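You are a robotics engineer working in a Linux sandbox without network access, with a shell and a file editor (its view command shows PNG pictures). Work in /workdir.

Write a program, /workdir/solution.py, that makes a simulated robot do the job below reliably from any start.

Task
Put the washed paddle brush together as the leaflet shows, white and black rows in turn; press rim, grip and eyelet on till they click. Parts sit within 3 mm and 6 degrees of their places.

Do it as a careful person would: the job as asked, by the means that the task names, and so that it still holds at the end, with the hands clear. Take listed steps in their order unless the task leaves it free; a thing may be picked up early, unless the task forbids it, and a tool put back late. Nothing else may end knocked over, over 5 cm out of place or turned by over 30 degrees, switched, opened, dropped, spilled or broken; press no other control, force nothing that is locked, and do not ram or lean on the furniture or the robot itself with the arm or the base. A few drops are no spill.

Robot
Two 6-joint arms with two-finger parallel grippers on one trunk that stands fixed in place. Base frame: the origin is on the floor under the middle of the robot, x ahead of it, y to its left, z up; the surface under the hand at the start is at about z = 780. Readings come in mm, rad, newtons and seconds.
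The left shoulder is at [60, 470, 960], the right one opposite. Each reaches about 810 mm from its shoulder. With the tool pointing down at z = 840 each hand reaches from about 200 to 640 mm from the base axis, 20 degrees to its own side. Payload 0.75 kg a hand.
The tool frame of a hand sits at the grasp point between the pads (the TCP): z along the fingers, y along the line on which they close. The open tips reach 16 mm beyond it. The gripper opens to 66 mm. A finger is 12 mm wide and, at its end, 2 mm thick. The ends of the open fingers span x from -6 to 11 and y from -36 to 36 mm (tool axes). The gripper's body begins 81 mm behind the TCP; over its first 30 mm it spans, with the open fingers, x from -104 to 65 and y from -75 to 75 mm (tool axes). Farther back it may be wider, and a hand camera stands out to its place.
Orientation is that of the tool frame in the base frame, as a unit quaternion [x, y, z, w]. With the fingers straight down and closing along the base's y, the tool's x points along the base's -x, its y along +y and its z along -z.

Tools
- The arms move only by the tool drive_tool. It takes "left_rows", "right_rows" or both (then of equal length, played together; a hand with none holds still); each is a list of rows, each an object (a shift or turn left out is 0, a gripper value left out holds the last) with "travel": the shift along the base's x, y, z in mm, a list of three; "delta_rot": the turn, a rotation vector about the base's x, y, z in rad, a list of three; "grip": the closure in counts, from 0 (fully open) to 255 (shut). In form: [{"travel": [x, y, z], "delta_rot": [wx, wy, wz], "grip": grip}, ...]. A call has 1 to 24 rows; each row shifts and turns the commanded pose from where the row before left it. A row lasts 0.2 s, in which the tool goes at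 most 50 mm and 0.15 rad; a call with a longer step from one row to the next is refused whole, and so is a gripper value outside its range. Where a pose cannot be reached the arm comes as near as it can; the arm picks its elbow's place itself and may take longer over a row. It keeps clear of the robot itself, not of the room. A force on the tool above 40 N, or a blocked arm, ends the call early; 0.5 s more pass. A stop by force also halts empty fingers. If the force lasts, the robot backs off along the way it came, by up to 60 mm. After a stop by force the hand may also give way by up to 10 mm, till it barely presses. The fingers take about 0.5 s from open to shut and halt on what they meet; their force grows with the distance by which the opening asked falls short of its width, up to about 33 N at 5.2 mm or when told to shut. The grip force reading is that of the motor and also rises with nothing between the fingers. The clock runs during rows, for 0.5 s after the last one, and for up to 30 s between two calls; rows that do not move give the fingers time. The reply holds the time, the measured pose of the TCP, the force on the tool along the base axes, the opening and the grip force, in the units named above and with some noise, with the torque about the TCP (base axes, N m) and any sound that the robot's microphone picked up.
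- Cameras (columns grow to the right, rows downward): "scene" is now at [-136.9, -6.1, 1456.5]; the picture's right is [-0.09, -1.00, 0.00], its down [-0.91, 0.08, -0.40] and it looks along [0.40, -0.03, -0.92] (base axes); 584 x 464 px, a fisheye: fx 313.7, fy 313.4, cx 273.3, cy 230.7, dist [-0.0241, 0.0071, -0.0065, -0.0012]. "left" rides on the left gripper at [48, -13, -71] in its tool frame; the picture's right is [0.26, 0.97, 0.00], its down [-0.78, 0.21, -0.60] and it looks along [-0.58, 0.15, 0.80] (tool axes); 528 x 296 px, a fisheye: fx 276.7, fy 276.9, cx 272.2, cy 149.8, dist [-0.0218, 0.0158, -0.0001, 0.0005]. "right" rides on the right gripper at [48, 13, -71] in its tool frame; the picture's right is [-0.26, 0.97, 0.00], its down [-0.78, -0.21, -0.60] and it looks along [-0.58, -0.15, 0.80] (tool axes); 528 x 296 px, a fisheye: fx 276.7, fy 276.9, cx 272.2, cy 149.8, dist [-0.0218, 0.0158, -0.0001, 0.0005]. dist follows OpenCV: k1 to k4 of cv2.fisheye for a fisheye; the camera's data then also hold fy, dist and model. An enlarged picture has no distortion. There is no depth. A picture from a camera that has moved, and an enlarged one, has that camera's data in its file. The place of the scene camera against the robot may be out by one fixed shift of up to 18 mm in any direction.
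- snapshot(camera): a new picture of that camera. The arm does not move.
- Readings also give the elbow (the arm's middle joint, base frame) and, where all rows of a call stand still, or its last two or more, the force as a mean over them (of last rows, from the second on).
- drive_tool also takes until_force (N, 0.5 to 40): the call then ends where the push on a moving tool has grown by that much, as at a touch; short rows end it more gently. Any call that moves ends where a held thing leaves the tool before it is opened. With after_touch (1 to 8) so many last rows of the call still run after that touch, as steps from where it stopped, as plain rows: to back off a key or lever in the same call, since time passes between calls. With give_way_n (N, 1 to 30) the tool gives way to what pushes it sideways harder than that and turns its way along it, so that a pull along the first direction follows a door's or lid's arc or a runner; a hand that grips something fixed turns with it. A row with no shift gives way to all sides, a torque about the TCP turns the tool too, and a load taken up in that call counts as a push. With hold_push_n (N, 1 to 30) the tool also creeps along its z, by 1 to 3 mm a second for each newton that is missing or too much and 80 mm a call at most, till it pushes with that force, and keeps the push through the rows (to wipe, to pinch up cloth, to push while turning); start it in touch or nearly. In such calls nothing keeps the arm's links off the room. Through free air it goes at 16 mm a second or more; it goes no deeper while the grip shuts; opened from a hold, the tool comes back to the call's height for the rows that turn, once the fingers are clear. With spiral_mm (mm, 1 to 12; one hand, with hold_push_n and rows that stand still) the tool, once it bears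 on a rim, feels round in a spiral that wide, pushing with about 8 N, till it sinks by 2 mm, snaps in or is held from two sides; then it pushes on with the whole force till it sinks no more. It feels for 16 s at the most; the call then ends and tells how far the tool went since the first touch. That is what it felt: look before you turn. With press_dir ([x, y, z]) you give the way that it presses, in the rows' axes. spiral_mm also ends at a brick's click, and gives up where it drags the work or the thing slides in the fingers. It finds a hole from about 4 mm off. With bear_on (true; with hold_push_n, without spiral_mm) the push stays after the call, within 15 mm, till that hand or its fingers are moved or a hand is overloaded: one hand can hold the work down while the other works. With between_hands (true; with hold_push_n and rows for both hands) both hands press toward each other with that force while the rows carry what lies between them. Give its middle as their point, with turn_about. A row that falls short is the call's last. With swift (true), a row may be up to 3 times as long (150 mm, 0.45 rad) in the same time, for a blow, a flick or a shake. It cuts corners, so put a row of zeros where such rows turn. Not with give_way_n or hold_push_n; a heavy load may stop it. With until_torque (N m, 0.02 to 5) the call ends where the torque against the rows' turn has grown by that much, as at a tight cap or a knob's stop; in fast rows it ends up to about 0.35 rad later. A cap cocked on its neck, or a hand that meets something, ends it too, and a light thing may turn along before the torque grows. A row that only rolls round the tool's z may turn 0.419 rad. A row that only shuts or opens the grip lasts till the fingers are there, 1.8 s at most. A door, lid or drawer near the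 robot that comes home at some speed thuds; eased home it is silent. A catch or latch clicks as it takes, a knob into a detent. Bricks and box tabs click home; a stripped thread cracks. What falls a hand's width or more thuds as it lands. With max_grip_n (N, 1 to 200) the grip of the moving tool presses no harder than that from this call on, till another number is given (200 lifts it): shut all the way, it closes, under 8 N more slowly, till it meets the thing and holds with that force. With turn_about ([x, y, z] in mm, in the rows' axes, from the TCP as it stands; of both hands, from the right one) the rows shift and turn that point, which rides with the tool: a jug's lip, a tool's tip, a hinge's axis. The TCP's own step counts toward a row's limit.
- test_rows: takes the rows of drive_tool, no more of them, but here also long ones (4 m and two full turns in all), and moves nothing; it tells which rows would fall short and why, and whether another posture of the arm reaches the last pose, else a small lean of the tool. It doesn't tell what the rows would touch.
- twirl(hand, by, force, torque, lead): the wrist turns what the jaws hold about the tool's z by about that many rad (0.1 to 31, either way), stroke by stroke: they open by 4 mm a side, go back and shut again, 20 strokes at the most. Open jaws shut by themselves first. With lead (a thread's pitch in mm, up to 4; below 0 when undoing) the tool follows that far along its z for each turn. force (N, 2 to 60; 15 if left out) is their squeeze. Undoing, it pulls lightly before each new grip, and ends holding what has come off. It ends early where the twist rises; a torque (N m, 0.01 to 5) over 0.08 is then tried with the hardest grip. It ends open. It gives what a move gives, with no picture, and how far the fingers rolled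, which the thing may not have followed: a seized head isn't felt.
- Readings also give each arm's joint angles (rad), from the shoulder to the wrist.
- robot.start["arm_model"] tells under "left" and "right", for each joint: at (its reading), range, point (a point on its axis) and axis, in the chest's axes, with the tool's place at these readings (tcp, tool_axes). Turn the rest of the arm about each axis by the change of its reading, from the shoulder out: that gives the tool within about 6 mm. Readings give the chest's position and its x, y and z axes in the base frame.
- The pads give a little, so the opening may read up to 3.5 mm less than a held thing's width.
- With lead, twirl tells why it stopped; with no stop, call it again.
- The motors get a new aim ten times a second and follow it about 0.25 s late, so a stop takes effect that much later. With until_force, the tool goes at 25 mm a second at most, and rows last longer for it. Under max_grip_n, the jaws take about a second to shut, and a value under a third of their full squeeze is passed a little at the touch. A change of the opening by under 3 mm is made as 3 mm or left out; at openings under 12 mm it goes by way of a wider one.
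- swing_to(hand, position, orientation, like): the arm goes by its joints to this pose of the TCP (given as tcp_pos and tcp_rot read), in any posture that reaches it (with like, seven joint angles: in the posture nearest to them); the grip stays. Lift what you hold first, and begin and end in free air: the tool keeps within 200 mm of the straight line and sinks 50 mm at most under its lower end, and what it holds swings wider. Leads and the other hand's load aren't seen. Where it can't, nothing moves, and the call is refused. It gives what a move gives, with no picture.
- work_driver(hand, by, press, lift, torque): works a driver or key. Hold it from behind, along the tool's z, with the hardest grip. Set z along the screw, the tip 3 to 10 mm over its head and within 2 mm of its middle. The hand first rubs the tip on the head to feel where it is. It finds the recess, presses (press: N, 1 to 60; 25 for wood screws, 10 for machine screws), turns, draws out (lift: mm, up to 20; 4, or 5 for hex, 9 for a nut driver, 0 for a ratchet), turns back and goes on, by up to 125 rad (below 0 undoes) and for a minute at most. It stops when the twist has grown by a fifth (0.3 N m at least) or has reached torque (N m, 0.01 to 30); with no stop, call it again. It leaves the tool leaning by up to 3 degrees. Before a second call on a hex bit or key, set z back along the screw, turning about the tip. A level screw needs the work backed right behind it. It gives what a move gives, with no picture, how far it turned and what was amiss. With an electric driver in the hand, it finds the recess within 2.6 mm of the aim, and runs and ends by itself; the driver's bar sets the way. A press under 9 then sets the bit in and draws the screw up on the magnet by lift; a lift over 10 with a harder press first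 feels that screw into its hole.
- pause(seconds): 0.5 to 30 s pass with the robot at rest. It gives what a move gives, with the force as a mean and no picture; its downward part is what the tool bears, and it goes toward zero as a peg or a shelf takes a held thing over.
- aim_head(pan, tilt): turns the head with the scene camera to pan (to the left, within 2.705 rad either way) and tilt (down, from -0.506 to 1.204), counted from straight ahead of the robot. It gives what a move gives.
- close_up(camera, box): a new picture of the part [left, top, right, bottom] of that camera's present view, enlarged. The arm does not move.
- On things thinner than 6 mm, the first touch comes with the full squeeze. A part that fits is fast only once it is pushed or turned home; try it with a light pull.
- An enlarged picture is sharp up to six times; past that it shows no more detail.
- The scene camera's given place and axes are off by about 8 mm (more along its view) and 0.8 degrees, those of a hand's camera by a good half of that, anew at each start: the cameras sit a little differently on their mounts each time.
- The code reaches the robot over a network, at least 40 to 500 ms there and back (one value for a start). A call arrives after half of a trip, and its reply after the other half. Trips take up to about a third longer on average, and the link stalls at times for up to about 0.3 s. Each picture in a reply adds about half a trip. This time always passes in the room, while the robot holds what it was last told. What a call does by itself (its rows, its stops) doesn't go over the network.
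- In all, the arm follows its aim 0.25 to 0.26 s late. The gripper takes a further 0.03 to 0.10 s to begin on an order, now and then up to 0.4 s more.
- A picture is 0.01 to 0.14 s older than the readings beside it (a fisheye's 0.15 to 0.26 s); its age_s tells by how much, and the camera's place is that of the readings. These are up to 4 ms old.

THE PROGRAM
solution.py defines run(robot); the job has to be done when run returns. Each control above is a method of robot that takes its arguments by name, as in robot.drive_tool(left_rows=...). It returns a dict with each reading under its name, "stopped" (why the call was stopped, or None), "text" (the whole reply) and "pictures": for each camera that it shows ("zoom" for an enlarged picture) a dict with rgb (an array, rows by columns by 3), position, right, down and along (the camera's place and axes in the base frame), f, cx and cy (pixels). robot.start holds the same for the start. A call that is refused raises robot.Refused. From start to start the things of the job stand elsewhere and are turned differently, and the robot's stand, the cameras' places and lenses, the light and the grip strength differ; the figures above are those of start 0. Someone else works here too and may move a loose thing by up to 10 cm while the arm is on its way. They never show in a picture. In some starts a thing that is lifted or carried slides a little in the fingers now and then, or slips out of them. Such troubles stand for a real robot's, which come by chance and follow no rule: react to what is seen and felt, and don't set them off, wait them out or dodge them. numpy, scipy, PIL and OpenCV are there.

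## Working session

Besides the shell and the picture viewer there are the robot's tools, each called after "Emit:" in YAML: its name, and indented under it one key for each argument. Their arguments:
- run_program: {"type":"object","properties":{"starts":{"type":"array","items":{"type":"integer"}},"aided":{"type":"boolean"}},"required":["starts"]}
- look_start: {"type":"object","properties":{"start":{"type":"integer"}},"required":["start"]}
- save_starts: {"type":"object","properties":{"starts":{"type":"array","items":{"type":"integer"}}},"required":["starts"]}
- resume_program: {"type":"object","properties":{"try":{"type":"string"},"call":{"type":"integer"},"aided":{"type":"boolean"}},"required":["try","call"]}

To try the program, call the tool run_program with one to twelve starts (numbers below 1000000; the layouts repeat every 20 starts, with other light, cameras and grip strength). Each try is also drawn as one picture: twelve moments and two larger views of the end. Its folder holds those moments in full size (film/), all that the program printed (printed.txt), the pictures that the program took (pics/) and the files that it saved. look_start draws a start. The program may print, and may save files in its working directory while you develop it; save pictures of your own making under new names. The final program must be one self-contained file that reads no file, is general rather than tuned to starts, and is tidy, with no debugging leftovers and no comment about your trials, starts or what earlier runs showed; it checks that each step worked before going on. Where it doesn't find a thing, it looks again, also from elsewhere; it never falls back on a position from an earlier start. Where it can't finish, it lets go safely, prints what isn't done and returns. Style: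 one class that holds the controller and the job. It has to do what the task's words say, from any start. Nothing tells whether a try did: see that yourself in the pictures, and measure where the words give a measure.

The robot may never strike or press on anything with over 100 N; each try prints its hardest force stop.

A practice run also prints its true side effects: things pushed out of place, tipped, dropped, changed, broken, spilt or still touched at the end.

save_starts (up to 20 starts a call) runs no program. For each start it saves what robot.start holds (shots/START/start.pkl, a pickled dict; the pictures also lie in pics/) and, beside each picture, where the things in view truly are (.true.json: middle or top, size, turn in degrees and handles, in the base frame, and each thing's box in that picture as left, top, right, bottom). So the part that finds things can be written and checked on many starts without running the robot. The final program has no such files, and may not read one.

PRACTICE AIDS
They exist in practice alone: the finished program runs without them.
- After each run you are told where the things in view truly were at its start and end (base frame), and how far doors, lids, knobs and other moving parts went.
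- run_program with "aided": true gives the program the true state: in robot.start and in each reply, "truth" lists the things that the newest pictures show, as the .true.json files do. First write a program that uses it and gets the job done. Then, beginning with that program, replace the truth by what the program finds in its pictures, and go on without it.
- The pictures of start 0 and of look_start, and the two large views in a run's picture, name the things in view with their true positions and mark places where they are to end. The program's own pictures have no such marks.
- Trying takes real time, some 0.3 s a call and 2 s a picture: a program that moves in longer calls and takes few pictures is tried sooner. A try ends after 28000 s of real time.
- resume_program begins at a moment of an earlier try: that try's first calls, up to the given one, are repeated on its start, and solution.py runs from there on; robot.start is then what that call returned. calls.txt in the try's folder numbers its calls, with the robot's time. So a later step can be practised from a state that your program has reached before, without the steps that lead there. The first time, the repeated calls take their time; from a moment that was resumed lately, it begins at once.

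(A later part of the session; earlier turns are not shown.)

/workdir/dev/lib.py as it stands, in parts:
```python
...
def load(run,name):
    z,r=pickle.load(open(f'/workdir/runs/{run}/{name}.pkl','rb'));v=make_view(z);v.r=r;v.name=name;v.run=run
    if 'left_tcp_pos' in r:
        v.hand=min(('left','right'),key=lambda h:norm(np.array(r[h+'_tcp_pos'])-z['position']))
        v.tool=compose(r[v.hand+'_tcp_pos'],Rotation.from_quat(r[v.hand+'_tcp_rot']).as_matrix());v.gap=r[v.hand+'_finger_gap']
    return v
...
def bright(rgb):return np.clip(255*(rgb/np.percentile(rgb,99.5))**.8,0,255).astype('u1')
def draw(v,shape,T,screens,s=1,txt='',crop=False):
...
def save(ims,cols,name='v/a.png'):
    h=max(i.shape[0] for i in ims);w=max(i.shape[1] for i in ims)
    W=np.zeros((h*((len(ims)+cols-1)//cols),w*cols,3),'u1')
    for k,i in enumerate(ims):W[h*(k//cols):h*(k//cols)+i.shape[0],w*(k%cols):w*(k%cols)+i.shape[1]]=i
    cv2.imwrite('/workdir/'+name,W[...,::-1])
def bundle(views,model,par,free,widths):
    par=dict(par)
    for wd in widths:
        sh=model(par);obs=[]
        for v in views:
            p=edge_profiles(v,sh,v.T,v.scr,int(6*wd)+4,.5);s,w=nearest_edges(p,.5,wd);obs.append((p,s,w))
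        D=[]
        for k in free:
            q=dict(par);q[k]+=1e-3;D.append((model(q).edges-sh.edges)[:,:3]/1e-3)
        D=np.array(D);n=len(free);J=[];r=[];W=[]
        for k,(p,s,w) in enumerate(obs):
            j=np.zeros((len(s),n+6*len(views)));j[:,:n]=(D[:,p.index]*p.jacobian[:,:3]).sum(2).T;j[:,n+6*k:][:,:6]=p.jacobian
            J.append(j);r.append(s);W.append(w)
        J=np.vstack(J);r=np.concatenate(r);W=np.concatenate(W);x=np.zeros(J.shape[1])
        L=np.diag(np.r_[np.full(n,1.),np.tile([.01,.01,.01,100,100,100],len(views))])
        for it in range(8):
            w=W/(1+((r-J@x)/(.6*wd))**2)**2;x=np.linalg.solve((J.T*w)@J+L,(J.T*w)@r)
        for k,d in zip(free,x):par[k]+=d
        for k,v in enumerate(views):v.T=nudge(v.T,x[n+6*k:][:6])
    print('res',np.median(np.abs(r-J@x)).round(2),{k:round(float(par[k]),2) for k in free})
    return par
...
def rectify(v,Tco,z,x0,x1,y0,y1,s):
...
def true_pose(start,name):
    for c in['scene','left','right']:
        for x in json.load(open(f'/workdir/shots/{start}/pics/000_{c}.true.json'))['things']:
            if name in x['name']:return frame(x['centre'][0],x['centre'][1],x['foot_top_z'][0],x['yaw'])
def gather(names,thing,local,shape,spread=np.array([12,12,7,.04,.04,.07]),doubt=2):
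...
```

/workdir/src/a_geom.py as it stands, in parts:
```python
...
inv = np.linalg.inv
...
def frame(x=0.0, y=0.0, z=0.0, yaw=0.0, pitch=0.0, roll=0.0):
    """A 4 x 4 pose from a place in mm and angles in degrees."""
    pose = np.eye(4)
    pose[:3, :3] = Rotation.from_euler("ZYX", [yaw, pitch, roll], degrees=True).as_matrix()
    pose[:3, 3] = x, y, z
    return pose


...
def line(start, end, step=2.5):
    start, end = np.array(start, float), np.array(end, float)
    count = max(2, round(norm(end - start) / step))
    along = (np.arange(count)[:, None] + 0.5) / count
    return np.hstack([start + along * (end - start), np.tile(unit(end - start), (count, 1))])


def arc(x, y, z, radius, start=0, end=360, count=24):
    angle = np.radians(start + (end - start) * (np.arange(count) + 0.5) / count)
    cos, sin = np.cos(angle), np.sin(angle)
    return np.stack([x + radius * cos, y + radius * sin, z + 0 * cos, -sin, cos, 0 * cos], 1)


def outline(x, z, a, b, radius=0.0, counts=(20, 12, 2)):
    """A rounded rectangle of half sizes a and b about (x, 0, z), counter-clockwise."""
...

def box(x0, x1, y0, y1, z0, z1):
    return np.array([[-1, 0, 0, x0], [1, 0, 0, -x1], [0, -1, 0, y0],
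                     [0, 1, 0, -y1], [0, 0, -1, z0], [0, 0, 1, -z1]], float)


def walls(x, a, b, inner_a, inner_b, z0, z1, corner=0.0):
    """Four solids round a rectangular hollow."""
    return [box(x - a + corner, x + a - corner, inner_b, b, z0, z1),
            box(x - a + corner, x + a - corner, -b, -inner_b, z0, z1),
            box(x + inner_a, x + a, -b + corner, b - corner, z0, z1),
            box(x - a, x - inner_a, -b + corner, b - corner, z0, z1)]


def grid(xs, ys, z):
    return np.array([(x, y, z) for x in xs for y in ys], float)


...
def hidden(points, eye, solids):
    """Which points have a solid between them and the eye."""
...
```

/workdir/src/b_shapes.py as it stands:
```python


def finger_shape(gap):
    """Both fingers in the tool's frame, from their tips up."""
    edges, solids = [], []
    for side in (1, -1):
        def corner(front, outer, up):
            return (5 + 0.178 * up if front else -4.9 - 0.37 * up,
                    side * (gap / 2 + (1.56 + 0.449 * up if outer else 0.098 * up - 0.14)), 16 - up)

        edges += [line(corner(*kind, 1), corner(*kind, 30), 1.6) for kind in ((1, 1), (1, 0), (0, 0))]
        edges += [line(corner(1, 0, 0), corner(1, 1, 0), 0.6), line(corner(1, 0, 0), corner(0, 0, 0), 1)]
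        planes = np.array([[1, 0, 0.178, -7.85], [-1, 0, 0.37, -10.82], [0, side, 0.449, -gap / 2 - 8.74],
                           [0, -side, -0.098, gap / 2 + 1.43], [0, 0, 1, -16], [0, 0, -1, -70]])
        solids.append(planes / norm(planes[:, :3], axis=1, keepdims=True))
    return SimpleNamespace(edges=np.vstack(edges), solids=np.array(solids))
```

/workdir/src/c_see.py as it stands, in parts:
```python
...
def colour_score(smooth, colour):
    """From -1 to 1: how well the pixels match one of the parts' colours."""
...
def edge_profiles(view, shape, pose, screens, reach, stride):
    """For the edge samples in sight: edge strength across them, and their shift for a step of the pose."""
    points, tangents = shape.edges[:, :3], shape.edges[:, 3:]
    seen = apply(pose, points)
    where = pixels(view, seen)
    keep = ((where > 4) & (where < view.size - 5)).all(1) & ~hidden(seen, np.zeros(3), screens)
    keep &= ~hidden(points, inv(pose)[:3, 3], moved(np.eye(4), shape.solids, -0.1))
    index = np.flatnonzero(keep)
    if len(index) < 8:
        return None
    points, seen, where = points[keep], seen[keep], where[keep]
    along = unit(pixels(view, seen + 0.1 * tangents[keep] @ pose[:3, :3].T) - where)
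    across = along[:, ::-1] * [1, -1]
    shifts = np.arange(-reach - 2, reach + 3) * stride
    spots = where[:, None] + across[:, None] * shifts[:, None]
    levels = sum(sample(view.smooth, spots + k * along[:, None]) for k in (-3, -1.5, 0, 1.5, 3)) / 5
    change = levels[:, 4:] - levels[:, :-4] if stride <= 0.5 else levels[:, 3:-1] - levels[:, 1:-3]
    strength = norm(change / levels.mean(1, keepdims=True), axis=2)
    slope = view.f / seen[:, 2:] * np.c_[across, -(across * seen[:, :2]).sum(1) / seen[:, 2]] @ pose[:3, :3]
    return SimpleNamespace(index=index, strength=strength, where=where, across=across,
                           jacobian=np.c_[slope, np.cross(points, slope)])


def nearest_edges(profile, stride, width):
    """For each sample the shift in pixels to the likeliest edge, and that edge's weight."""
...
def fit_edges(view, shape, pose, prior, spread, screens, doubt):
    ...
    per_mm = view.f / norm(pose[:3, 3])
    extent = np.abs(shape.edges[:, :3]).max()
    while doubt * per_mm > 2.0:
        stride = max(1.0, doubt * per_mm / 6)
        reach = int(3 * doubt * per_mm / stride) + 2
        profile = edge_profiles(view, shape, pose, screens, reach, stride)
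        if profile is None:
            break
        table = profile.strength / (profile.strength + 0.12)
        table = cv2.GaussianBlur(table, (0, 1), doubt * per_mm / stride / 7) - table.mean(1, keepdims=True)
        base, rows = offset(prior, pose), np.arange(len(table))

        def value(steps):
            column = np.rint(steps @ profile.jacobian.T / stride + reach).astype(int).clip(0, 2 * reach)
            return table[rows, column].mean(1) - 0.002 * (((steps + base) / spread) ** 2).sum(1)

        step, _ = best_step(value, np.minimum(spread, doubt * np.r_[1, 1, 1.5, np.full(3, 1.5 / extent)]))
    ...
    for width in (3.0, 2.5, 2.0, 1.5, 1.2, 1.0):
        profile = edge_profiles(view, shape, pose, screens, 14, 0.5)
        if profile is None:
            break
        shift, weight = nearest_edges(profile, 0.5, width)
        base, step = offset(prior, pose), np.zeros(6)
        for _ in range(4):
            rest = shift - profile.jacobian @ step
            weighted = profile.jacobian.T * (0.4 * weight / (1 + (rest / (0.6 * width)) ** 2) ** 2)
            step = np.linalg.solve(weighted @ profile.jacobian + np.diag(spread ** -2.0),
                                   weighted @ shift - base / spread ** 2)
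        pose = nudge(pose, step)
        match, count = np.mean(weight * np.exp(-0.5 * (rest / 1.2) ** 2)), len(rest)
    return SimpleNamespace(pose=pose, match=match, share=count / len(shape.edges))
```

View /workdir/v/a.png

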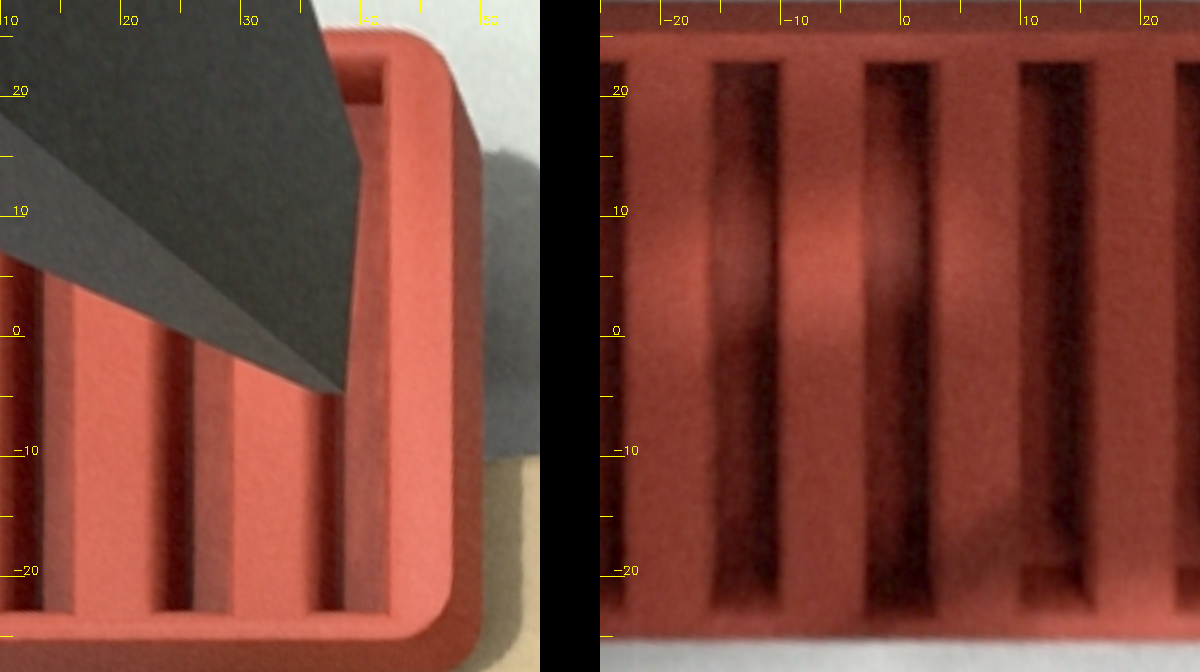

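```bash
cd /workdir; cat > dev/m_rim.py <<'EOF'
from lib import *
def model(p):
    E=[outline(0,p['ho'],p['a'],p['b'],p['r'],(30,14,3)),outline(0,0,52,29,9,(16,8,2)),outline(p['x'],p['h'],p['wa'],p['wb'],p['wr'],(30,14,2)),outline(p['x'],p['hl'],p['wa'],p['wb'],p['wr'],(16,8,2))]
    S=walls(0,51.5,28.5,48.5,26,0,p['ho']-.3,3)+walls(0,50,27,p['wa']+.2,p['wb']+.2,p['hl'],p['h']-.3,3)
    return SimpleNamespace(edges=np.vstack(E),solids=np.array(S),colour='purple',inside=np.vstack([outline(0,10,50,27,7)[:,:3],outline(0,10,46,23,5)[:,:3]]),around=np.vstack([outline(0,10,54.5,31.5,10)[:,:3],outline(0,10,40,17,3)[:,:3]]))
par=dict(ho=9,a=52,b=29,r=9,h=10,hl=8.5,wa=43,wb=20.5,wr=4,x=0)
V=gather({'007_start3':'rim0 rim1 rim2 rim3 rim4 rim5','007_start16':'rim0 rim1 rim2 rim3 rim4 rim5','004_start0':'rim0'},'brush rim',frame(),model(par),doubt=1.5)
par=bundle(V,model,par,[k for k in par if k not in('a','h')],[8,6,5,4,3,2,2,1.5,1.5,1,1])
save([draw(v,model(par),v.T,v.scr,1.2,v.name,True) for v in (V[0],V[3],V[7],V[9])],2)
EOF
rm -f v/a.png; python3 dev/m_rim.py
```

```text
cal ('007_start3', 'right') [ 41.03   8.82 -75.31] 0.92
t3 rim0 [ 2.1 -1.4 -9.7] [ 0.5 -1.2 -0.6] colour off [ 3.2 -2.1  4.7] 0.56 0.86 0.24
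t3 rim1 [  5.6  -3.4 -10.8] [ 1.2  1.5 -0.5] colour off [1.8 0.1 4. ] 0.58 0.71 0.18
t3 rim2 [ 4.2  4.7 -6.6] [-0.3 -1.1 -0.8] colour off [-1.9 -1.3  1.1] 0.57 0.86 0.18
t3 rim3 [ 2.1 -5.6 -4.9] [-3.6 -1.  -0.2] colour off [-2.6  2.5 -4.4] 0.61 0.83 0.17
t3 rim4 [  6.2   7.7 -11.5] [ 0.4  0.3 -0.8] colour off [2.6 0.2 7.8] 0.53 0.8 0.17
t3 rim5 [  2.5   6.8 -12. ] [ 2.1 -0.3 -0.6] colour off [ 2.5 -0.1  6.9] 0.53 0.78 0.13
cal ('007_start16', 'right') [ 45.12  11.57 -66.95] 0.88
16 rim0 [-5.6 -0.5  2.2] [-1.8 -0.  -6.2] colour off [ 3.3 -0.9  1.5] 0.54 0.82 0.13
16 rim1 [-0.8 -3.5  4. ] [ 1.5  5.2 -6.3] colour off [-0.9  0.6  2.4] 0.54 0.85 0.13
16 rim2 [ 0.1 -1.   3.5] [-4.1 -1.3 -7.2] colour off [ 1.   0.6 -1.8] 0.54 0.8 0.15
16 rim3 [4.7 1.3 5.1] [-2.8  2.8 -6.2] colour off [-0.4  0.7 -2.2] 0.63 0.83 0.15
16 rim4 [ 6.5 -5.   2.2] [ 4.5  1.4 -6.5] colour off [0.2 0.2 0.3] 0.47 0.84 0.15
16 rim5 [ 3.5 -2.1 -3.6] [-0.5  2.4 -6.3] colour off [2.3 0.1 7.2] 0.57 0.8 0.15
t0 rim0 [-9.  -1.3  1.9] [-0.5  1.8  0.1] colour off [-2.5 -1.9  3.2] 0.58 0.81 0.16
res 0.23 {'ho': 10.09, 'b': 30.49, 'r': 9.37, 'hl': 10.0, 'wa': 44.47, 'wb': 20.75, 'wr': 4.14, 'x': 0.23}
```

View /workdir/v/a.png

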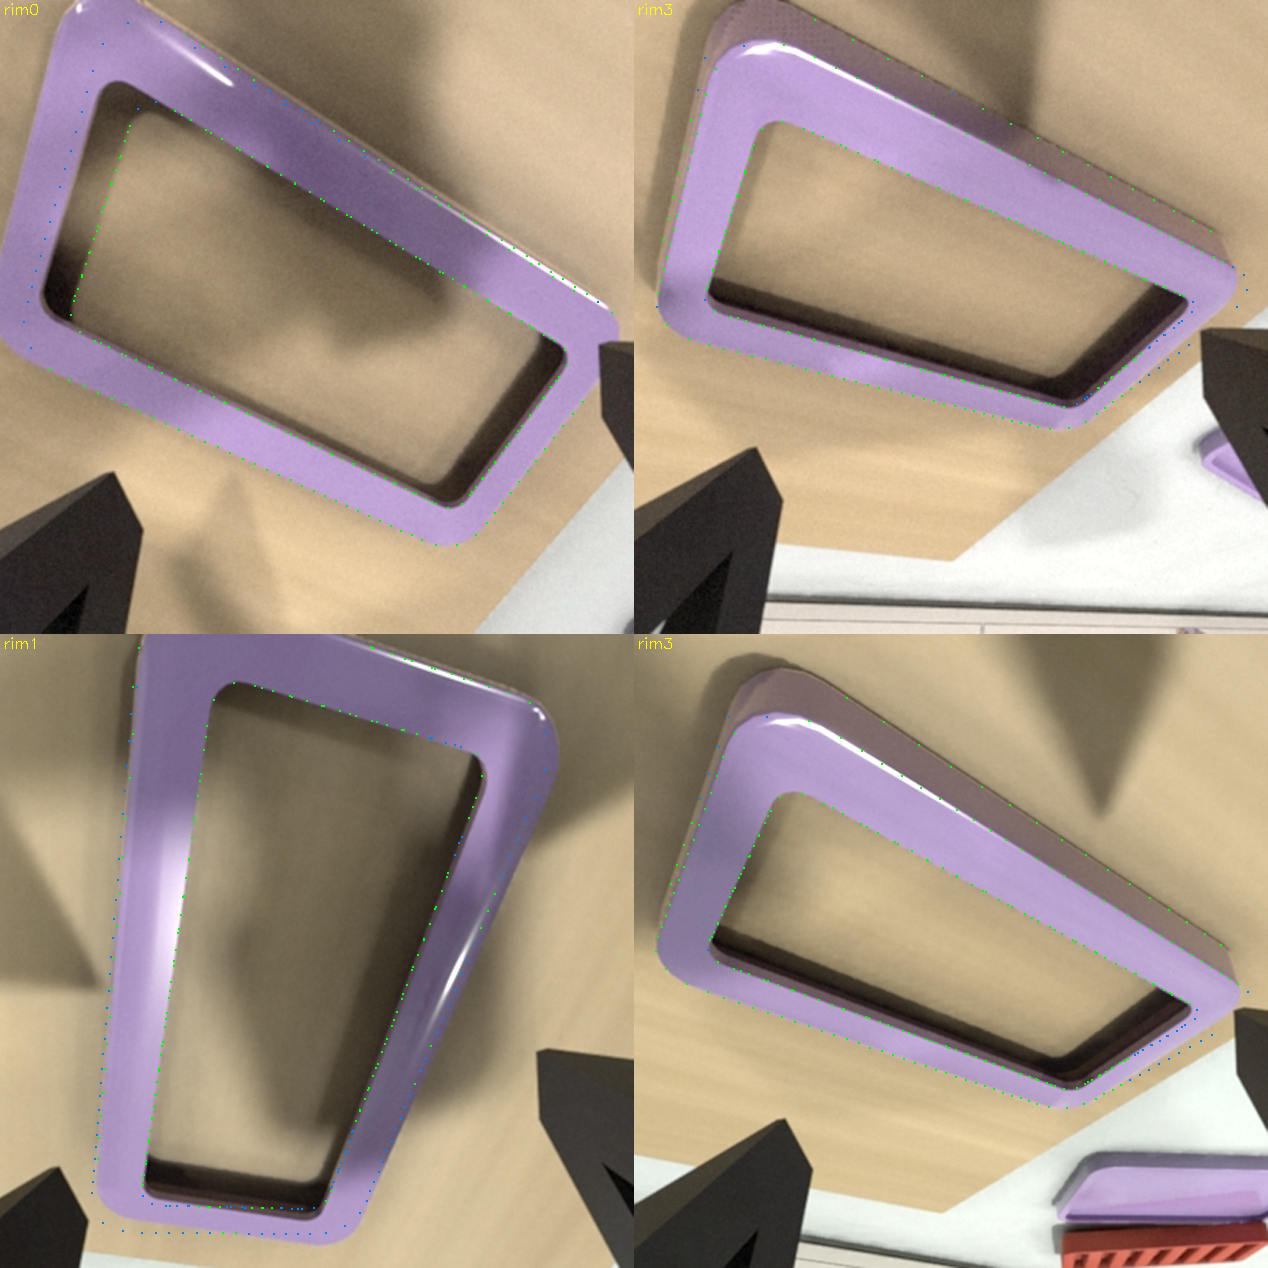

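```bash
cd /workdir; cat >> dev/m_rim.py <<'EOF'
ims=[]
for v in (V[4],V[10],V[12]):
    ims.append(rectify(v,v.Tc,10,-60,60,-36,36,6))
v=load('007_start16','handle0');print(v.f)
for n in('handle0','handle2','handle4'):
    v=load('007_start16',n);T=inv(v.pose)@true_pose(16,'brush body');ims.append(rectify(v,T,11,-125,25,-36,36,4.8))
save(ims,2)
EOF
rm -f v/a.png; python3 dev/m_rim.py >/dev/null
```

```text
(no output)
```

View /workdir/v/a.png

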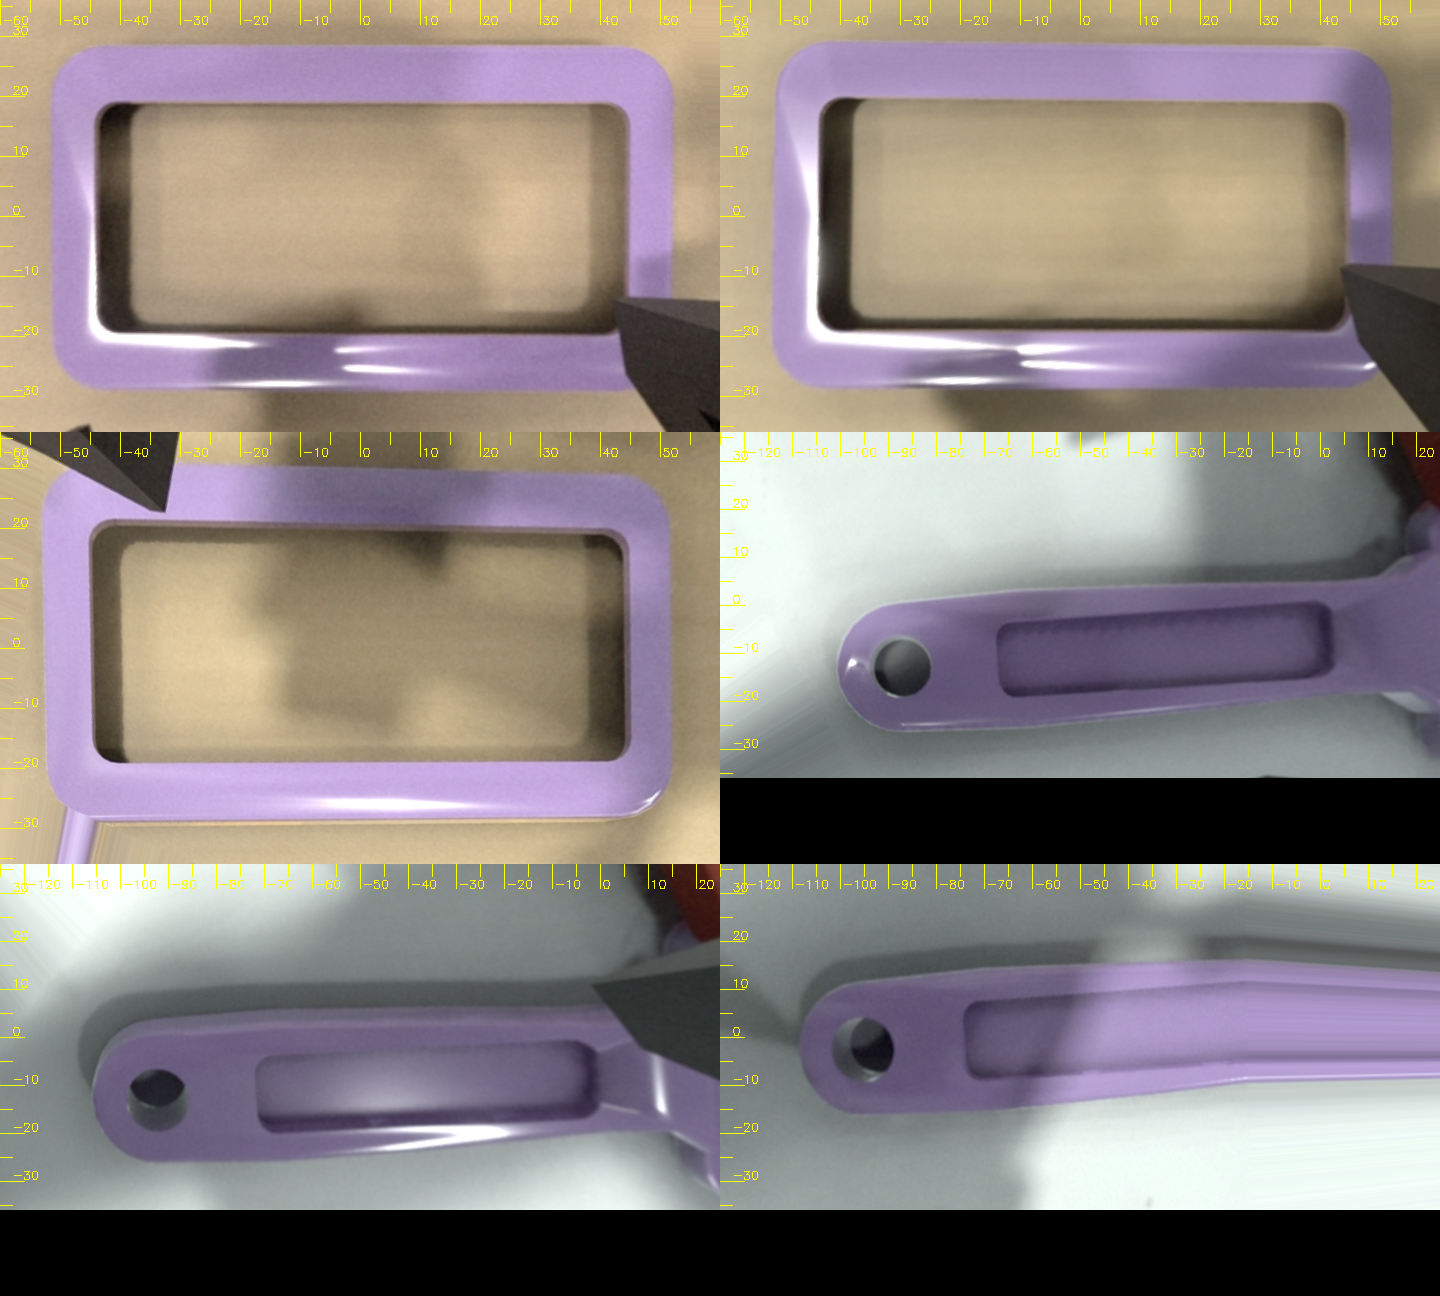

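```bash
cd /workdir; python3 - <<'EOF'
s=open('src/a_geom.py').read()
s=s.replace('''def box(x0''','''def tagged(edges, hollow=False, brink=False, border=False):
    """Adds two marks: the edge is the top of a wall, and the part's colour ends at it."""
    return np.c_[edges * np.repeat([1, -1 if hollow else 1], 3), np.tile([brink, border], (len(edges), 1))]


def box(x0''')
open('src/a_geom.py','w').write(s)
s=open('src/b_shapes.py').read()
s=s.replace("edges=np.vstack(edges), solids=np.array(solids))","edges=tagged(np.vstack(edges)), solids=np.array(solids), colour=None)")
open('src/b_shapes.py','w').write(s)
s=open('src/c_see.py').read()
s=s.replace("shape.edges[:, :3], shape.edges[:, 3:]","shape.edges[:, :3], shape.edges[:, 3:6]")
s=s.replace('''    keep &= ~hidden(points, inv(pose)[:3, 3], moved''','''    eye = inv(pose)[:3, 3]
    keep &= ~hidden(points, eye, moved''')
s=s.replace('''    return SimpleNamespace(index=index, strength=strength, where=where, across=across,
                           jacobian=np.c_[slope, np.cross(points, slope)])''','''    outward = np.cross(tangents[keep], [0, 0, 1])
    brink, border = shape.edges[keep, 6:].T
    trust = 1 - 0.7 * brink * (((eye - points) * outward).sum(1) > 0)
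    fading = np.zeros_like(strength)
    if shape.colour:
        colour = colour_score(levels, shape.colour)
        sign = border * np.sign((slope * outward).sum(1))
        fading = np.maximum((colour[:, :-4] - colour[:, 4:]) * sign[:, None], 0) / 2
    return SimpleNamespace(index=index, strength=strength, fading=fading, trust=trust, where=where,
                           jacobian=np.c_[slope, np.cross(points, slope)])''')
s=s.replace("table = profile.strength / (profile.strength + 0.12)","table = profile.strength / (profile.strength + 0.12) + 1.5 * profile.fading")
s=s.replace("(0.4 * weight / (1","(0.4 * weight * profile.trust / (1")
s=s.replace("match, count = np.mean(weight * np.exp(-0.5 * (rest / 1.2) ** 2)), len(rest)","match, count = np.average(weight * np.exp(-0.5 * (rest / 1.2) ** 2), weights=profile.trust), len(rest)")
open('src/c_see.py','w').write(s)
s=open('dev/lib.py').read()
s=s.replace("obs.append((p,s,w))","obs.append((p,s,w*p.trust))")
open('dev/lib.py','w').write(s)
EOF
cat > dev/m_rim.py <<'EOF'
from lib import *
def model(p):
    E=[tagged(outline(0,p['ho'],p['a'],p['b'],p['r'],(30,14,3)),brink=1,border=1),tagged(outline(0,0,p['a0'],p['b0'],p['r'],(16,8,2))),tagged(outline(p['x'],p['h'],p['wa'],p['wb'],p['wr'],(30,14,2)),hollow=1,border=1)]
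    S=walls(0,51.5,28.5,48.5,26,0,p['ho']-.3,3)+walls(0,50,27,p['wa']+.2,p['wb']+.2,8,p['h']-.3,3)
    return SimpleNamespace(edges=np.vstack(E),solids=np.array(S),colour='purple',inside=np.vstack([outline(0,10,50,27,8)[:,:3],outline(0,10,46.5,21.5,5)[:,:3]]),around=np.vstack([outline(0,10,54.5,31.5,11)[:,:3],outline(0,10,42,17,3)[:,:3]]))
par=dict(ho=9,a=52,b=29,a0=52,b0=29,r=10,h=10,wa=44.5,wb=19.5,wr=4,x=0)
V=gather({'007_start3':'rim0 rim1 rim2 rim3 rim4 rim5','007_start16':'rim0 rim1 rim2 rim3 rim4 rim5','004_start0':'rim0'},'brush rim',frame(),model(par),doubt=1.5)
par=bundle(V,model,par,[k for k in par if k not in('a','h')],[4,3,2,2,1.5,1.5,1,1])
EOF
cat > dev/m_body.py <<'EOF'
from lib import *
XS=[-161,-148,-135,-120,-100,-85,-68]
def model(p):
    head=outline(0,p['zh'],p['A'],p['B'],p['R'],(30,14,3));head=head[(head[:,0]>-50)|(abs(head[:,1])>19)]
    foot=outline(0,0,p['A0'],p['B0'],p['R'],(16,8,2));foot=foot[(foot[:,0]>-50)|(abs(foot[:,1])>19)]
    E=[tagged(head,brink=1,border=1),tagged(foot),tagged(outline(0,p['zh'],p['a'],p['b'],p['r'],(30,14,2)),hollow=1,brink=1),tagged(outline(0,p['zf'],p['a'],p['b'],p['r'],(16,8,2)))]
    E+=[tagged(outline(p['gx'],p['hz'],p['ga'],p['gb'],p['gr'],(24,6,2)),hollow=1,brink=1),tagged(outline(p['gx'],p['gz'],p['ga'],p['gb'],p['gr'],(12,4,2))),tagged(arc(p['hx'],0,p['hz'],p['hr']),hollow=1,border=1)]
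    w=[p['w%d'%k] for k in range(7)]
    for z,kw in((p['oz'],dict(brink=1,border=1)),(0,{})):
        L=[arc(p['ex'],0,z,w[0],90,270,12)]
        for k in range(6):L+=[line((XS[k+1],w[k+1],z),(XS[k],w[k],z),4),line((XS[k],-w[k],z),(XS[k+1],-w[k+1],z),4)]
        E.append(tagged(np.vstack(L),**kw))
    S=walls(0,51.7,28.7,p['a'],p['b'],0,p['zh']-.1,3)+[box(-49,49,-26,26,0,p['zf']),box(-170,-53,-9,9,0,p['gz'])]+walls(p['gx'],46,11.5,p['ga'],p['gb'],0,p['hz']-.5)+[box(-170,-150,-9,9,0,10),box(-163,-90,-12.5,12.5,0,p['gz'])]
    side=[(x,s*(y+o),11) for o in(-2,) for x,y in zip(range(-160,-60,5),np.interp(range(-160,-60,5),XS,w)) for s in(1,-1)]
    out=[(x,s*(y+2.5),z) for z in(11,) for x,y in zip(range(-160,-64,4),np.interp(range(-160,-64,4),XS,w)) for s in(1,-1)]
    ho=outline(0,7,54.5,31.5,11)[:,:3]
    return SimpleNamespace(edges=np.vstack(E),solids=np.array(S),colour='purple',inside=np.vstack([outline(0,7,50,27,8)[:,:3],grid((-30,0,30),(-12,12),5),side,arc(-161,0,11,10,0,360,16)[:,:3]]),around=np.vstack([ho[(ho[:,0]>-50)|(abs(ho[:,1])>21)],out,arc(-161,0,11,15.5,90,270,12)[:,:3],arc(-161,0,11.5,3,0,360,8)[:,:3]]))
par=dict(zh=7.3,A=52,B=29,A0=52,B0=29,R=10,a=48.6,b=26,r=6,zf=4,gx=-107,ga=33.8,gb=8,gr=3.5,gz=7,hz=11,oz=10,hx=-161,hr=6,ex=-161,w0=13,w1=13.5,w2=13.8,w3=13.6,w4=13,w5=12.2,w6=11.5)
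V=gather({'007_start3':'body0 body1 body2 body3 body4 body5 handle0 handle1 handle2 handle3 handle4 handle5 head0 head1 head2 head3','007_start16':'body0 body1 body2 body3 handle0 handle1 handle2 handle3 handle4 handle5','004_start0':'head0 head1 head2 head3 handle0 handle1 handle2 handle3'},'brush body',frame(61),model(par),doubt=1.5)
V=[v for v in V if v.match>.35]
par=bundle(V,model,par,[k for k in par if k not in('A',)],[5,4,3,3,2,2,1.5,1.5,1,1])
pickle.dump(par,open('v/body.pkl','wb'))
save([draw(v,model(par),v.T,v.scr,.9,v.name,True) for v in V[1::3][:9]],3)
EOF
rm -f v/a.png; python3 dev/m_rim.py | cut -c1-120;python3 dev/m_body.py
```

```text
cal ('007_start3', 'right') [ 41.03   8.82 -75.31] 0.92
t3 rim0 [ 5.1 -3.5 -3.9] [-0.8 -1.8 -0.7] colour off [-0.3  0.9 -2.7] 0.88 0.82 0.25
t3 rim1 [ 8.9 -2.9 -4.6] [-0.3 -1.4 -0.6] colour off [-1.8 -0.3 -2. ] 0.8 0.62 0.19
t3 rim2 [ 2.1  3.2 -4.3] [-0.1 -1.7 -1. ] colour off [ 0.6  0.6 -1.8] 0.85 0.82 0.19
t3 rim3 [ 0.1 -3.8 -7.6] [-1.1 -1.2 -0.3] colour off [-0.6  0.6 -1.9] 0.79 0.87 0.18
t3 rim4 [ 9.2  7.6 -3.6] [ 0.9 -0.8 -0.7] colour off [-0.2 -0.1 -0.4] 0.81 0.74 0.19
t3 rim5 [ 5.6  6.7 -4.6] [ 1.2 -0.7 -0.6] colour off [-0.5 -0.2 -0.5] 0.79 0.71 0.18
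cal ('007_start16', 'right') [ 45.12  11.57 -66.95] 0.88
16 rim0 [-2.4 -2.2  5.5] [-1.7  1.6 -6.1] colour off [-0.1  0.9 -2.5] 0.86 0.79 0.19
16 rim1 [-1.  -2.9  7. ] [-1.7  1.5 -6.1] colour off [-0.6 -0.  -0.3] 0.82 0.76 0.19
16 rim2 [ 1.2 -1.3  3.6] [-0.9  1.4 -6.3] colour off [ 0.2  0.8 -2.3] 0.82 0.82 0.19
16 rim3 [5.1 0.9 5. ] [-2.2  2.6 -6.3] colour off [-0.8  0.9 -1.9] 0.79 0.87 0.19
16 rim4 [ 7.4 -4.9  2.3] [-0.5  2.  -6.4] colour off [-0.9  0.4 -0.5] 0.8 0.73 0.18
16 rim5 [ 7.2 -2.1  4. ] [-0.3  1.5 -6.5] colour off [-1.1  0.2 -0.8] 0.77 0.72 0.2
t0 rim0 [-11.1  -2.8   7.5] [1.3 3.5 0.3] colour off [ 0.  -0.1 -1.9] 0.93 0.77 0.2
res 0.16 {'ho': 9.41, 'b': 28.9, 'a0': 52.04, 'b0': 28.97, 'r': 9.42, 'wa': 44.49, 'wb': 19.38, 'wr': 4.13, 'x': 0.04}
cal ('007_start3', 'left') [ 42.5 -10.5 -71.6] 0.93
t3 body0 [13.1 -3.4  2. ] [ 0.2 -2.6  1.3] colour off [-0.7  0.4 -2.1] 0.68 0.65 0.25
t3 body1 [12.9 -3.7  1.1] [-0.8 -4.   0.5] colour off [-0.2  1.4 -3.4] 0.73 0.69 0.2
t3 body2 [ 8.4 -1.1  6.5] [-1.1 -2.5  1.3] colour off [2.2 0.3 0. ] 0.71 0.76 0.18
t3 body3 [3.  1.2 6.2] [ 0.9 -0.6  5.5] colour off [-0.1  5.  -4.8] 0.47 0.64 0.17
t3 body4 [8.2 5.5 6.6] [ 0.2 -2.9  1.7] colour off [-0.7 -0.5 -3.4] 0.75 0.68 0.2
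t3 body5 [7.2 3.2 6.5] [ 0.5 -3.1  1.5] colour off [ 0.3 -0.2 -1.7] 0.76 0.75 0.18
t3 handle0 [ 9.8  0.9 -2.3] [-0.8  0.4  2.2] colour off [-1.6 -1.   0. ] 0.7 0.35 0.17
t3 handle1 [ 8.6  3.1 -1.3] [ 0.4 -1.   1.9] colour off [ 0.7 -0.5  0.6] 0.68 0.37 0.18
t3 handle2 [4.6 0.8 7.4] [ 2.5 -1.2  1.4] colour off [-1.5 -0.4 -3.7] 0.66 0.65 0.19
t3 handle3 [ 2.3  1.3 10.6] [2.1 1.7 6. ] colour off [-1.3  5.4 -5.7] 0.32 0.34 0.18
t3 handle4 [ 2.3 10.6  1.6] [0.5 1.  2.5] colour off [-1.8 -0.5  1.3] 0.61 0.42 0.19
t3 handle5 [ 1.5  7.4 -1.7] [2.8 2.3 1.9] colour off [-1.6 -1.8  3.3] 0.71 0.39 0.19
cal ('007_start3', 'right') [ 41.03   8.82 -75.31] 0.92
t3 head0 [ 5.3 -0.6 -3.4] [-0.4 -1.9 -1.4] colour off [-0.8  0.8 -2.5] 0.78 0.78 0.21
t3 head1 [ 9.   1.8 -4.7] [ 0.8 -1.8 -1.3] colour off [-0.6 -0.8 -3.3] 0.75 0.4 0.19
t3 head2 [ 0.2  3.3 -4.9] [-0.1 -1.6 -1.5] colour off [ 1.   1.4 -2.8] 0.68 0.43 0.19
t3 head3 [ 1.7 -2.4 -8.1] [-0.9 -1.4 -0.8] colour off [-0.3  1.2 -2.2] 0.77 0.79 0.21
cal ('007_start16', 'left') [ 44.93 -10.27 -66.68] 0.91
16 body0 [14.8 -6.   8.9] [ 0.3 -3.4  3.5] colour off [ 1.9  0.1 -2.1] 0.69 0.84 0.21
16 body1 [15.4 -6.4  9.7] [-0.6 -4.2  2.9] colour off [ 2.6  0.5 -2.6] 0.72 0.75 0.2
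16 body2 [11.  -3.3  5.7] [-0.4 -0.8  3.3] colour off [ 0.6 -0.1 -0.8] 0.61 0.71 0.18
16 body3 [ 8.6 -3.1 15.1] [-0.4 -2.1  3.7] colour off [ 1.4  0.3 -1. ] 0.65 0.81 0.18
16 handle0 [12.5 -2.9  7.1] [-3.2 -1.8  3.7] colour off [ 1.2  0.2 -6.3] 0.61 0.57 0.19
16 handle1 [13.   2.8  4.7] [0.6 0.  4.9] colour off [-2.1  0.  -4. ] 0.71 0.38 0.18
16 handle2 [ 7.5 -3.4  5.3] [-0.9 -0.3  2.8] colour off [-1.9 -1.1 -3.2] 0.63 0.47 0.18
16 handle3 [ 8.7 -1.3 18.2] [-0.9 -3.5  3.4] colour off [ 0.1  0.3 -3.2] 0.68 0.81 0.2
16 handle4 [6.4 9.8 5.2] [1.6 1.5 3.8] colour off [-3.3 -1.3 -6.2] 0.69 0.31 0.19
16 handle5 [5.6 2.8 6.3] [0.7 1.  2.9] colour off [-2.2 -1.2 -6.1] 0.65 0.35 0.19
t0 head0 [11.5 -0.3  0.3] [-1.8 -2.1  1. ] colour off [ 1.   1.6 -2.8] 0.73 0.32 0.18
t0 head1 [ 7.9 -8.1 -0.3] [-1.8 -2.9  0.8] colour off [ 2.3  0.7 -2.5] 0.8 0.39 0.19
t0 head2 [ 4.4 -2.1 -4.7] [-2.6 -2.7  1.9] colour off [ 1.   0.4 -1.9] 0.72 0.4 0.2
t0 head3 [11.2 -0.6  4.6] [-1.  -0.2  4. ] colour off [ 2.5  0.8 -2.8] 0.69 0.51 0.19
t0 handle0 [10.   6.8 -1.5] [-0.1 -0.8  3.1] colour off [-0.4 -4.3  3.9] 0.65 0.34 0.19
t0 handle1 [ 5.9 -3.   2.1] [-1.3 -1.1  2.6] colour off [-2.5 -0.1  1.6] 0.67 0.53 0.19
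t0 handle2 [ 3.  11.  -5.7] [ 0.9 -0.2  4.6] colour off [-0.4 -7.1  3.3] 0.63 0.45 0.19
t0 handle3 [ 3.6  6.5 11.9] [-1.1 -2.4  3.1] colour off [ 1.4  1.2 -3.9] 0.72 0.81 0.21
res 0.23 {'zh': 5.77, 'B': 28.89, 'A0': 52.34, 'B0': 29.27, 'R': 9.29, 'a': 48.62, 'b': 26.05, 'r': 6.0, 'zf': 2.79, 'gx': -107.21, 'ga': 33.13, 'gb': 7.84, 'gr': 4.57, 'gz': 9.81, 'hz': 9.81, 'oz': 8.56, 'hx': -160.05, 'hr': 6.21, 'ex': -159.83, 'w0': 13.37, 'w1': 13.78, 'w2': 14.14, 'w3': 13.56, 'w4': 12.76, 'w5': 11.95, 'w6': 10.99}
```

View /workdir/v/a.png

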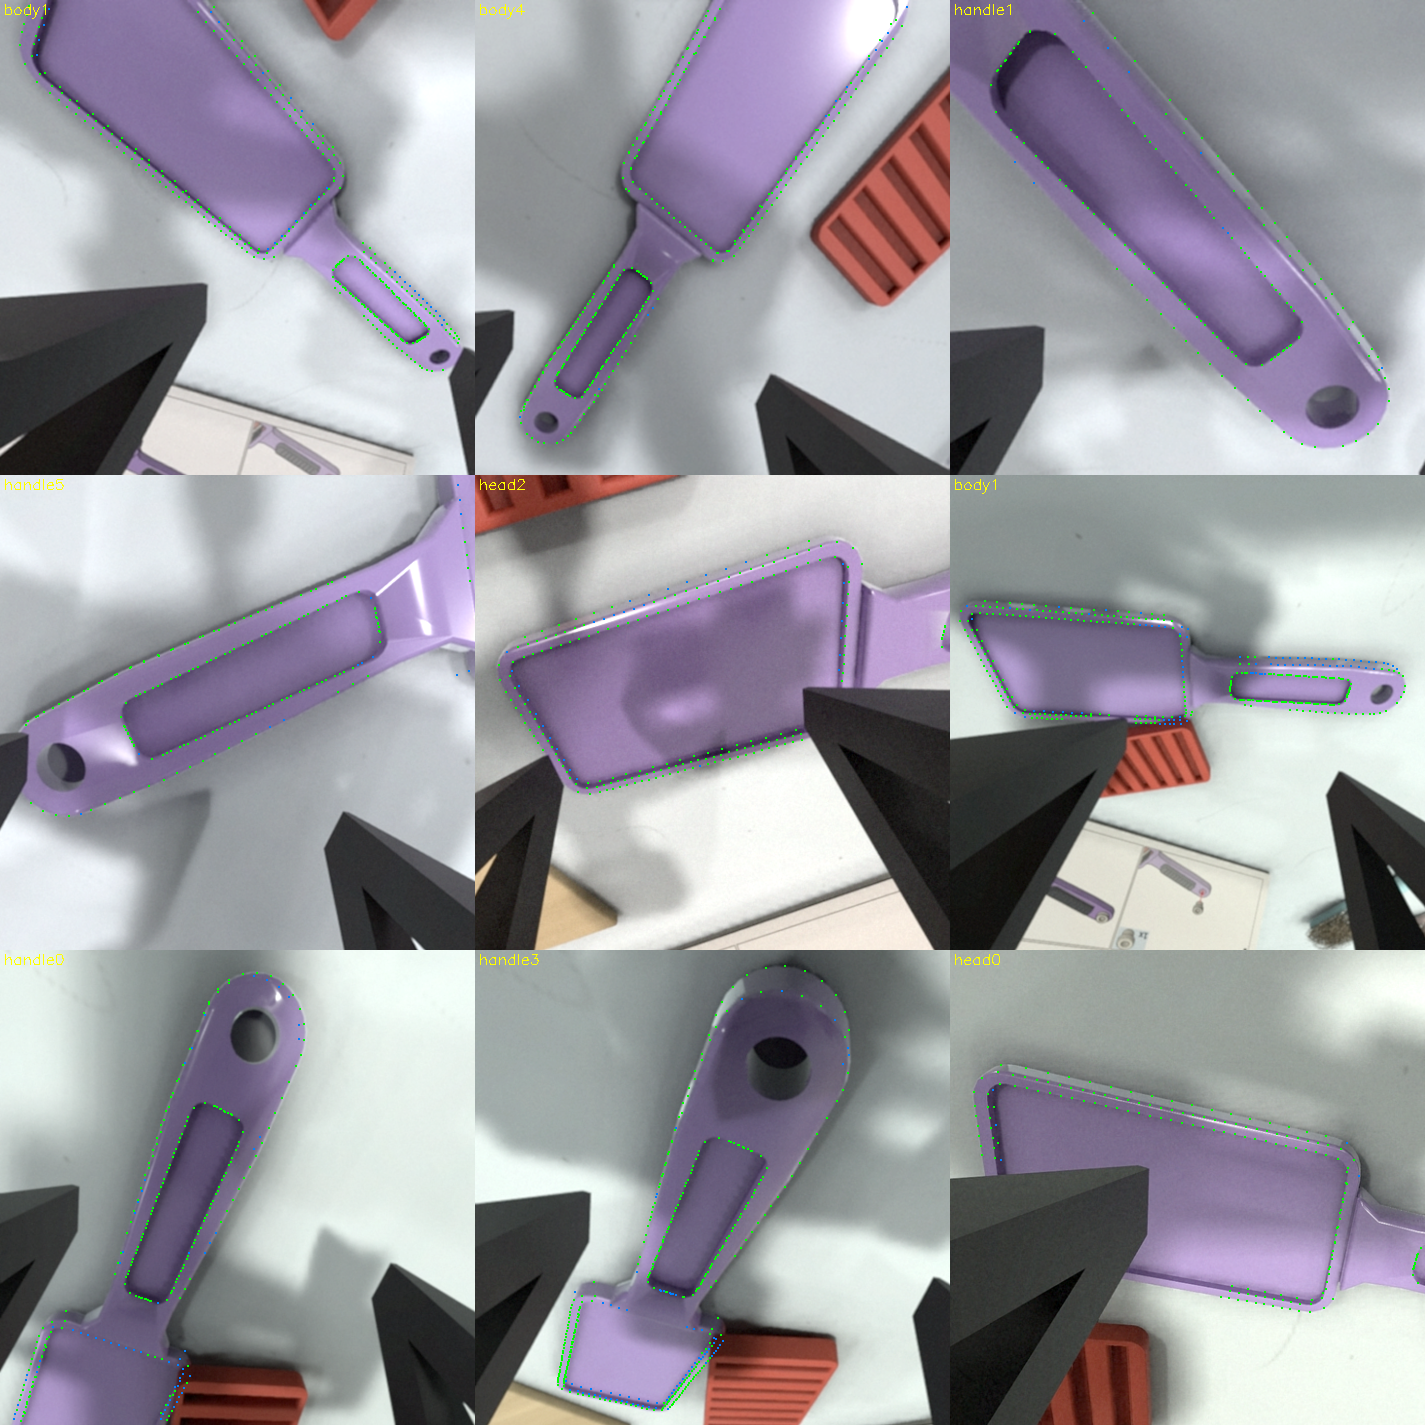

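```bash
cd /workdir; python3 - <<'EOF'
s=open('dev/m_body.py').read()
s=s.replace("foot=outline(0,0,","foot=outline(0,p['z0'],").replace("(0,{})):","(p['z1'],{})):")
s=s.replace("box(-170,-53,-9,9,0,p['gz'])]","box(-150,-53,-9,9,0,p['gz'])]").replace("box(-170,-150,-9,9,0,10),box(-163,-90,-12.5,12.5,0,p['gz'])","box(-170,-150,-9,9,0,9),box(-163,-90,-12.5,12.5,1,7)")
s=s.replace("par=dict(zh=7.3,A=52,B=29,A0=52,B0=29,R=10,a=48.6,b=26,r=6,zf=4,gx=-107,ga=33.8,gb=8,gr=3.5,gz=7,hz=11,oz=10,hx=-161,hr=6,ex=-161,w0=13,w1=13.5,w2=13.8,w3=13.6,w4=13,w5=12.2,w6=11.5)",
"par=dict(z0=1,z1=1,zh=7,A=52,B=29,A0=52,B0=29,R=9.3,a=48.6,b=26,r=6,zf=4,gx=-107.3,ga=33.4,gb=7.9,gr=4.3,gz=7,hz=11,oz=9.8,hx=-160.5,hr=6.2,ex=-160.3,w0=13.3,w1=13.8,w2=14.1,w3=13.6,w4=12.8,w5=12,w6=11)")
s=s.replace("not in('A',)","not in('A','A0','B0','hz')").replace("[5,4,3,3,2,2,1.5,1.5,1,1]","[3,2,2,1.5,1.5,1.5,1,1]").replace("v.match>.35","v.match>.55").replace("frame(61)","frame(64)")
s=s.replace("save([draw(v,model(par),v.T,v.scr,.9,v.name,True) for v in V[1::3][:9]],3)","""for v in V[::3]:
    p=edge_profiles(v,model(par),v.T,v.scr,40,.5);E=model(par).edges[p.index];m=(abs(E[:,2]-par['gz'])<1e-6);s,w=nearest_edges(p,.5,5)
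    if m.sum():print(v.name,np.percentile((s/p.jacobian[:,2])[m],[25,50,75]))
ims=[draw(v,model(par),v.T,v.scr,.7,v.name,True) for v in (V[6],V[8],V[-3],V[-1])]
for r,n in[('007_start3',n) for n in 'grip0 grip3 eyelet0 eyelet3 eyelet4 rack0 rack3 rack4'.split()]+[('007_start16',n) for n in 'grip3 eyelet3 rack2 rack3'.split()]:ims.append(cv2.resize(bright(load(r,n).rgb),None,fx=.7,fy=.7,interpolation=cv2.INTER_AREA))
save(ims,4)""")
open('dev/m_body.py','w').write(s)
EOF
rm -f v/a.png; python3 dev/m_body.py | grep -v colour
```

```text
cal ('007_start3', 'left') [ 42.5 -10.5 -71.6] 0.93
cal ('007_start3', 'right') [ 41.03   8.82 -75.31] 0.92
cal ('007_start16', 'left') [ 44.93 -10.27 -66.68] 0.91
res 0.26 {'z0': 0.31, 'z1': 1.61, 'zh': 6.97, 'B': 28.85, 'R': 9.37, 'a': 48.55, 'b': 26.0, 'r': 5.96, 'zf': 3.95, 'gx': -107.19, 'ga': 33.18, 'gb': 7.83, 'gr': 4.78, 'gz': 6.98, 'oz': 9.81, 'hx': -159.92, 'hr': 6.21, 'ex': -159.72, 'w0': 13.36, 'w1': 13.75, 'w2': 14.13, 'w3': 13.56, 'w4': 12.74, 'w5': 11.92, 'w6': 10.98}
body0 [3.91 4.32 4.42]
body4 [3.91 4.1  4.77]
handle1 [-0.02  4.08  4.22]
handle5 [2.16 3.01 3.6 ]
head2 [0.98 0.98 0.98]
body1 [-0.17  0.61  4.08]
handle0 [-2.    0.39  3.42]
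handle3 [0.14 0.31 4.1 ]
head0 [3.47 3.47 3.47]
head3 [-0.66 -0.21  0.31]
handle2 [-0.09 -0.04  0.01]
```

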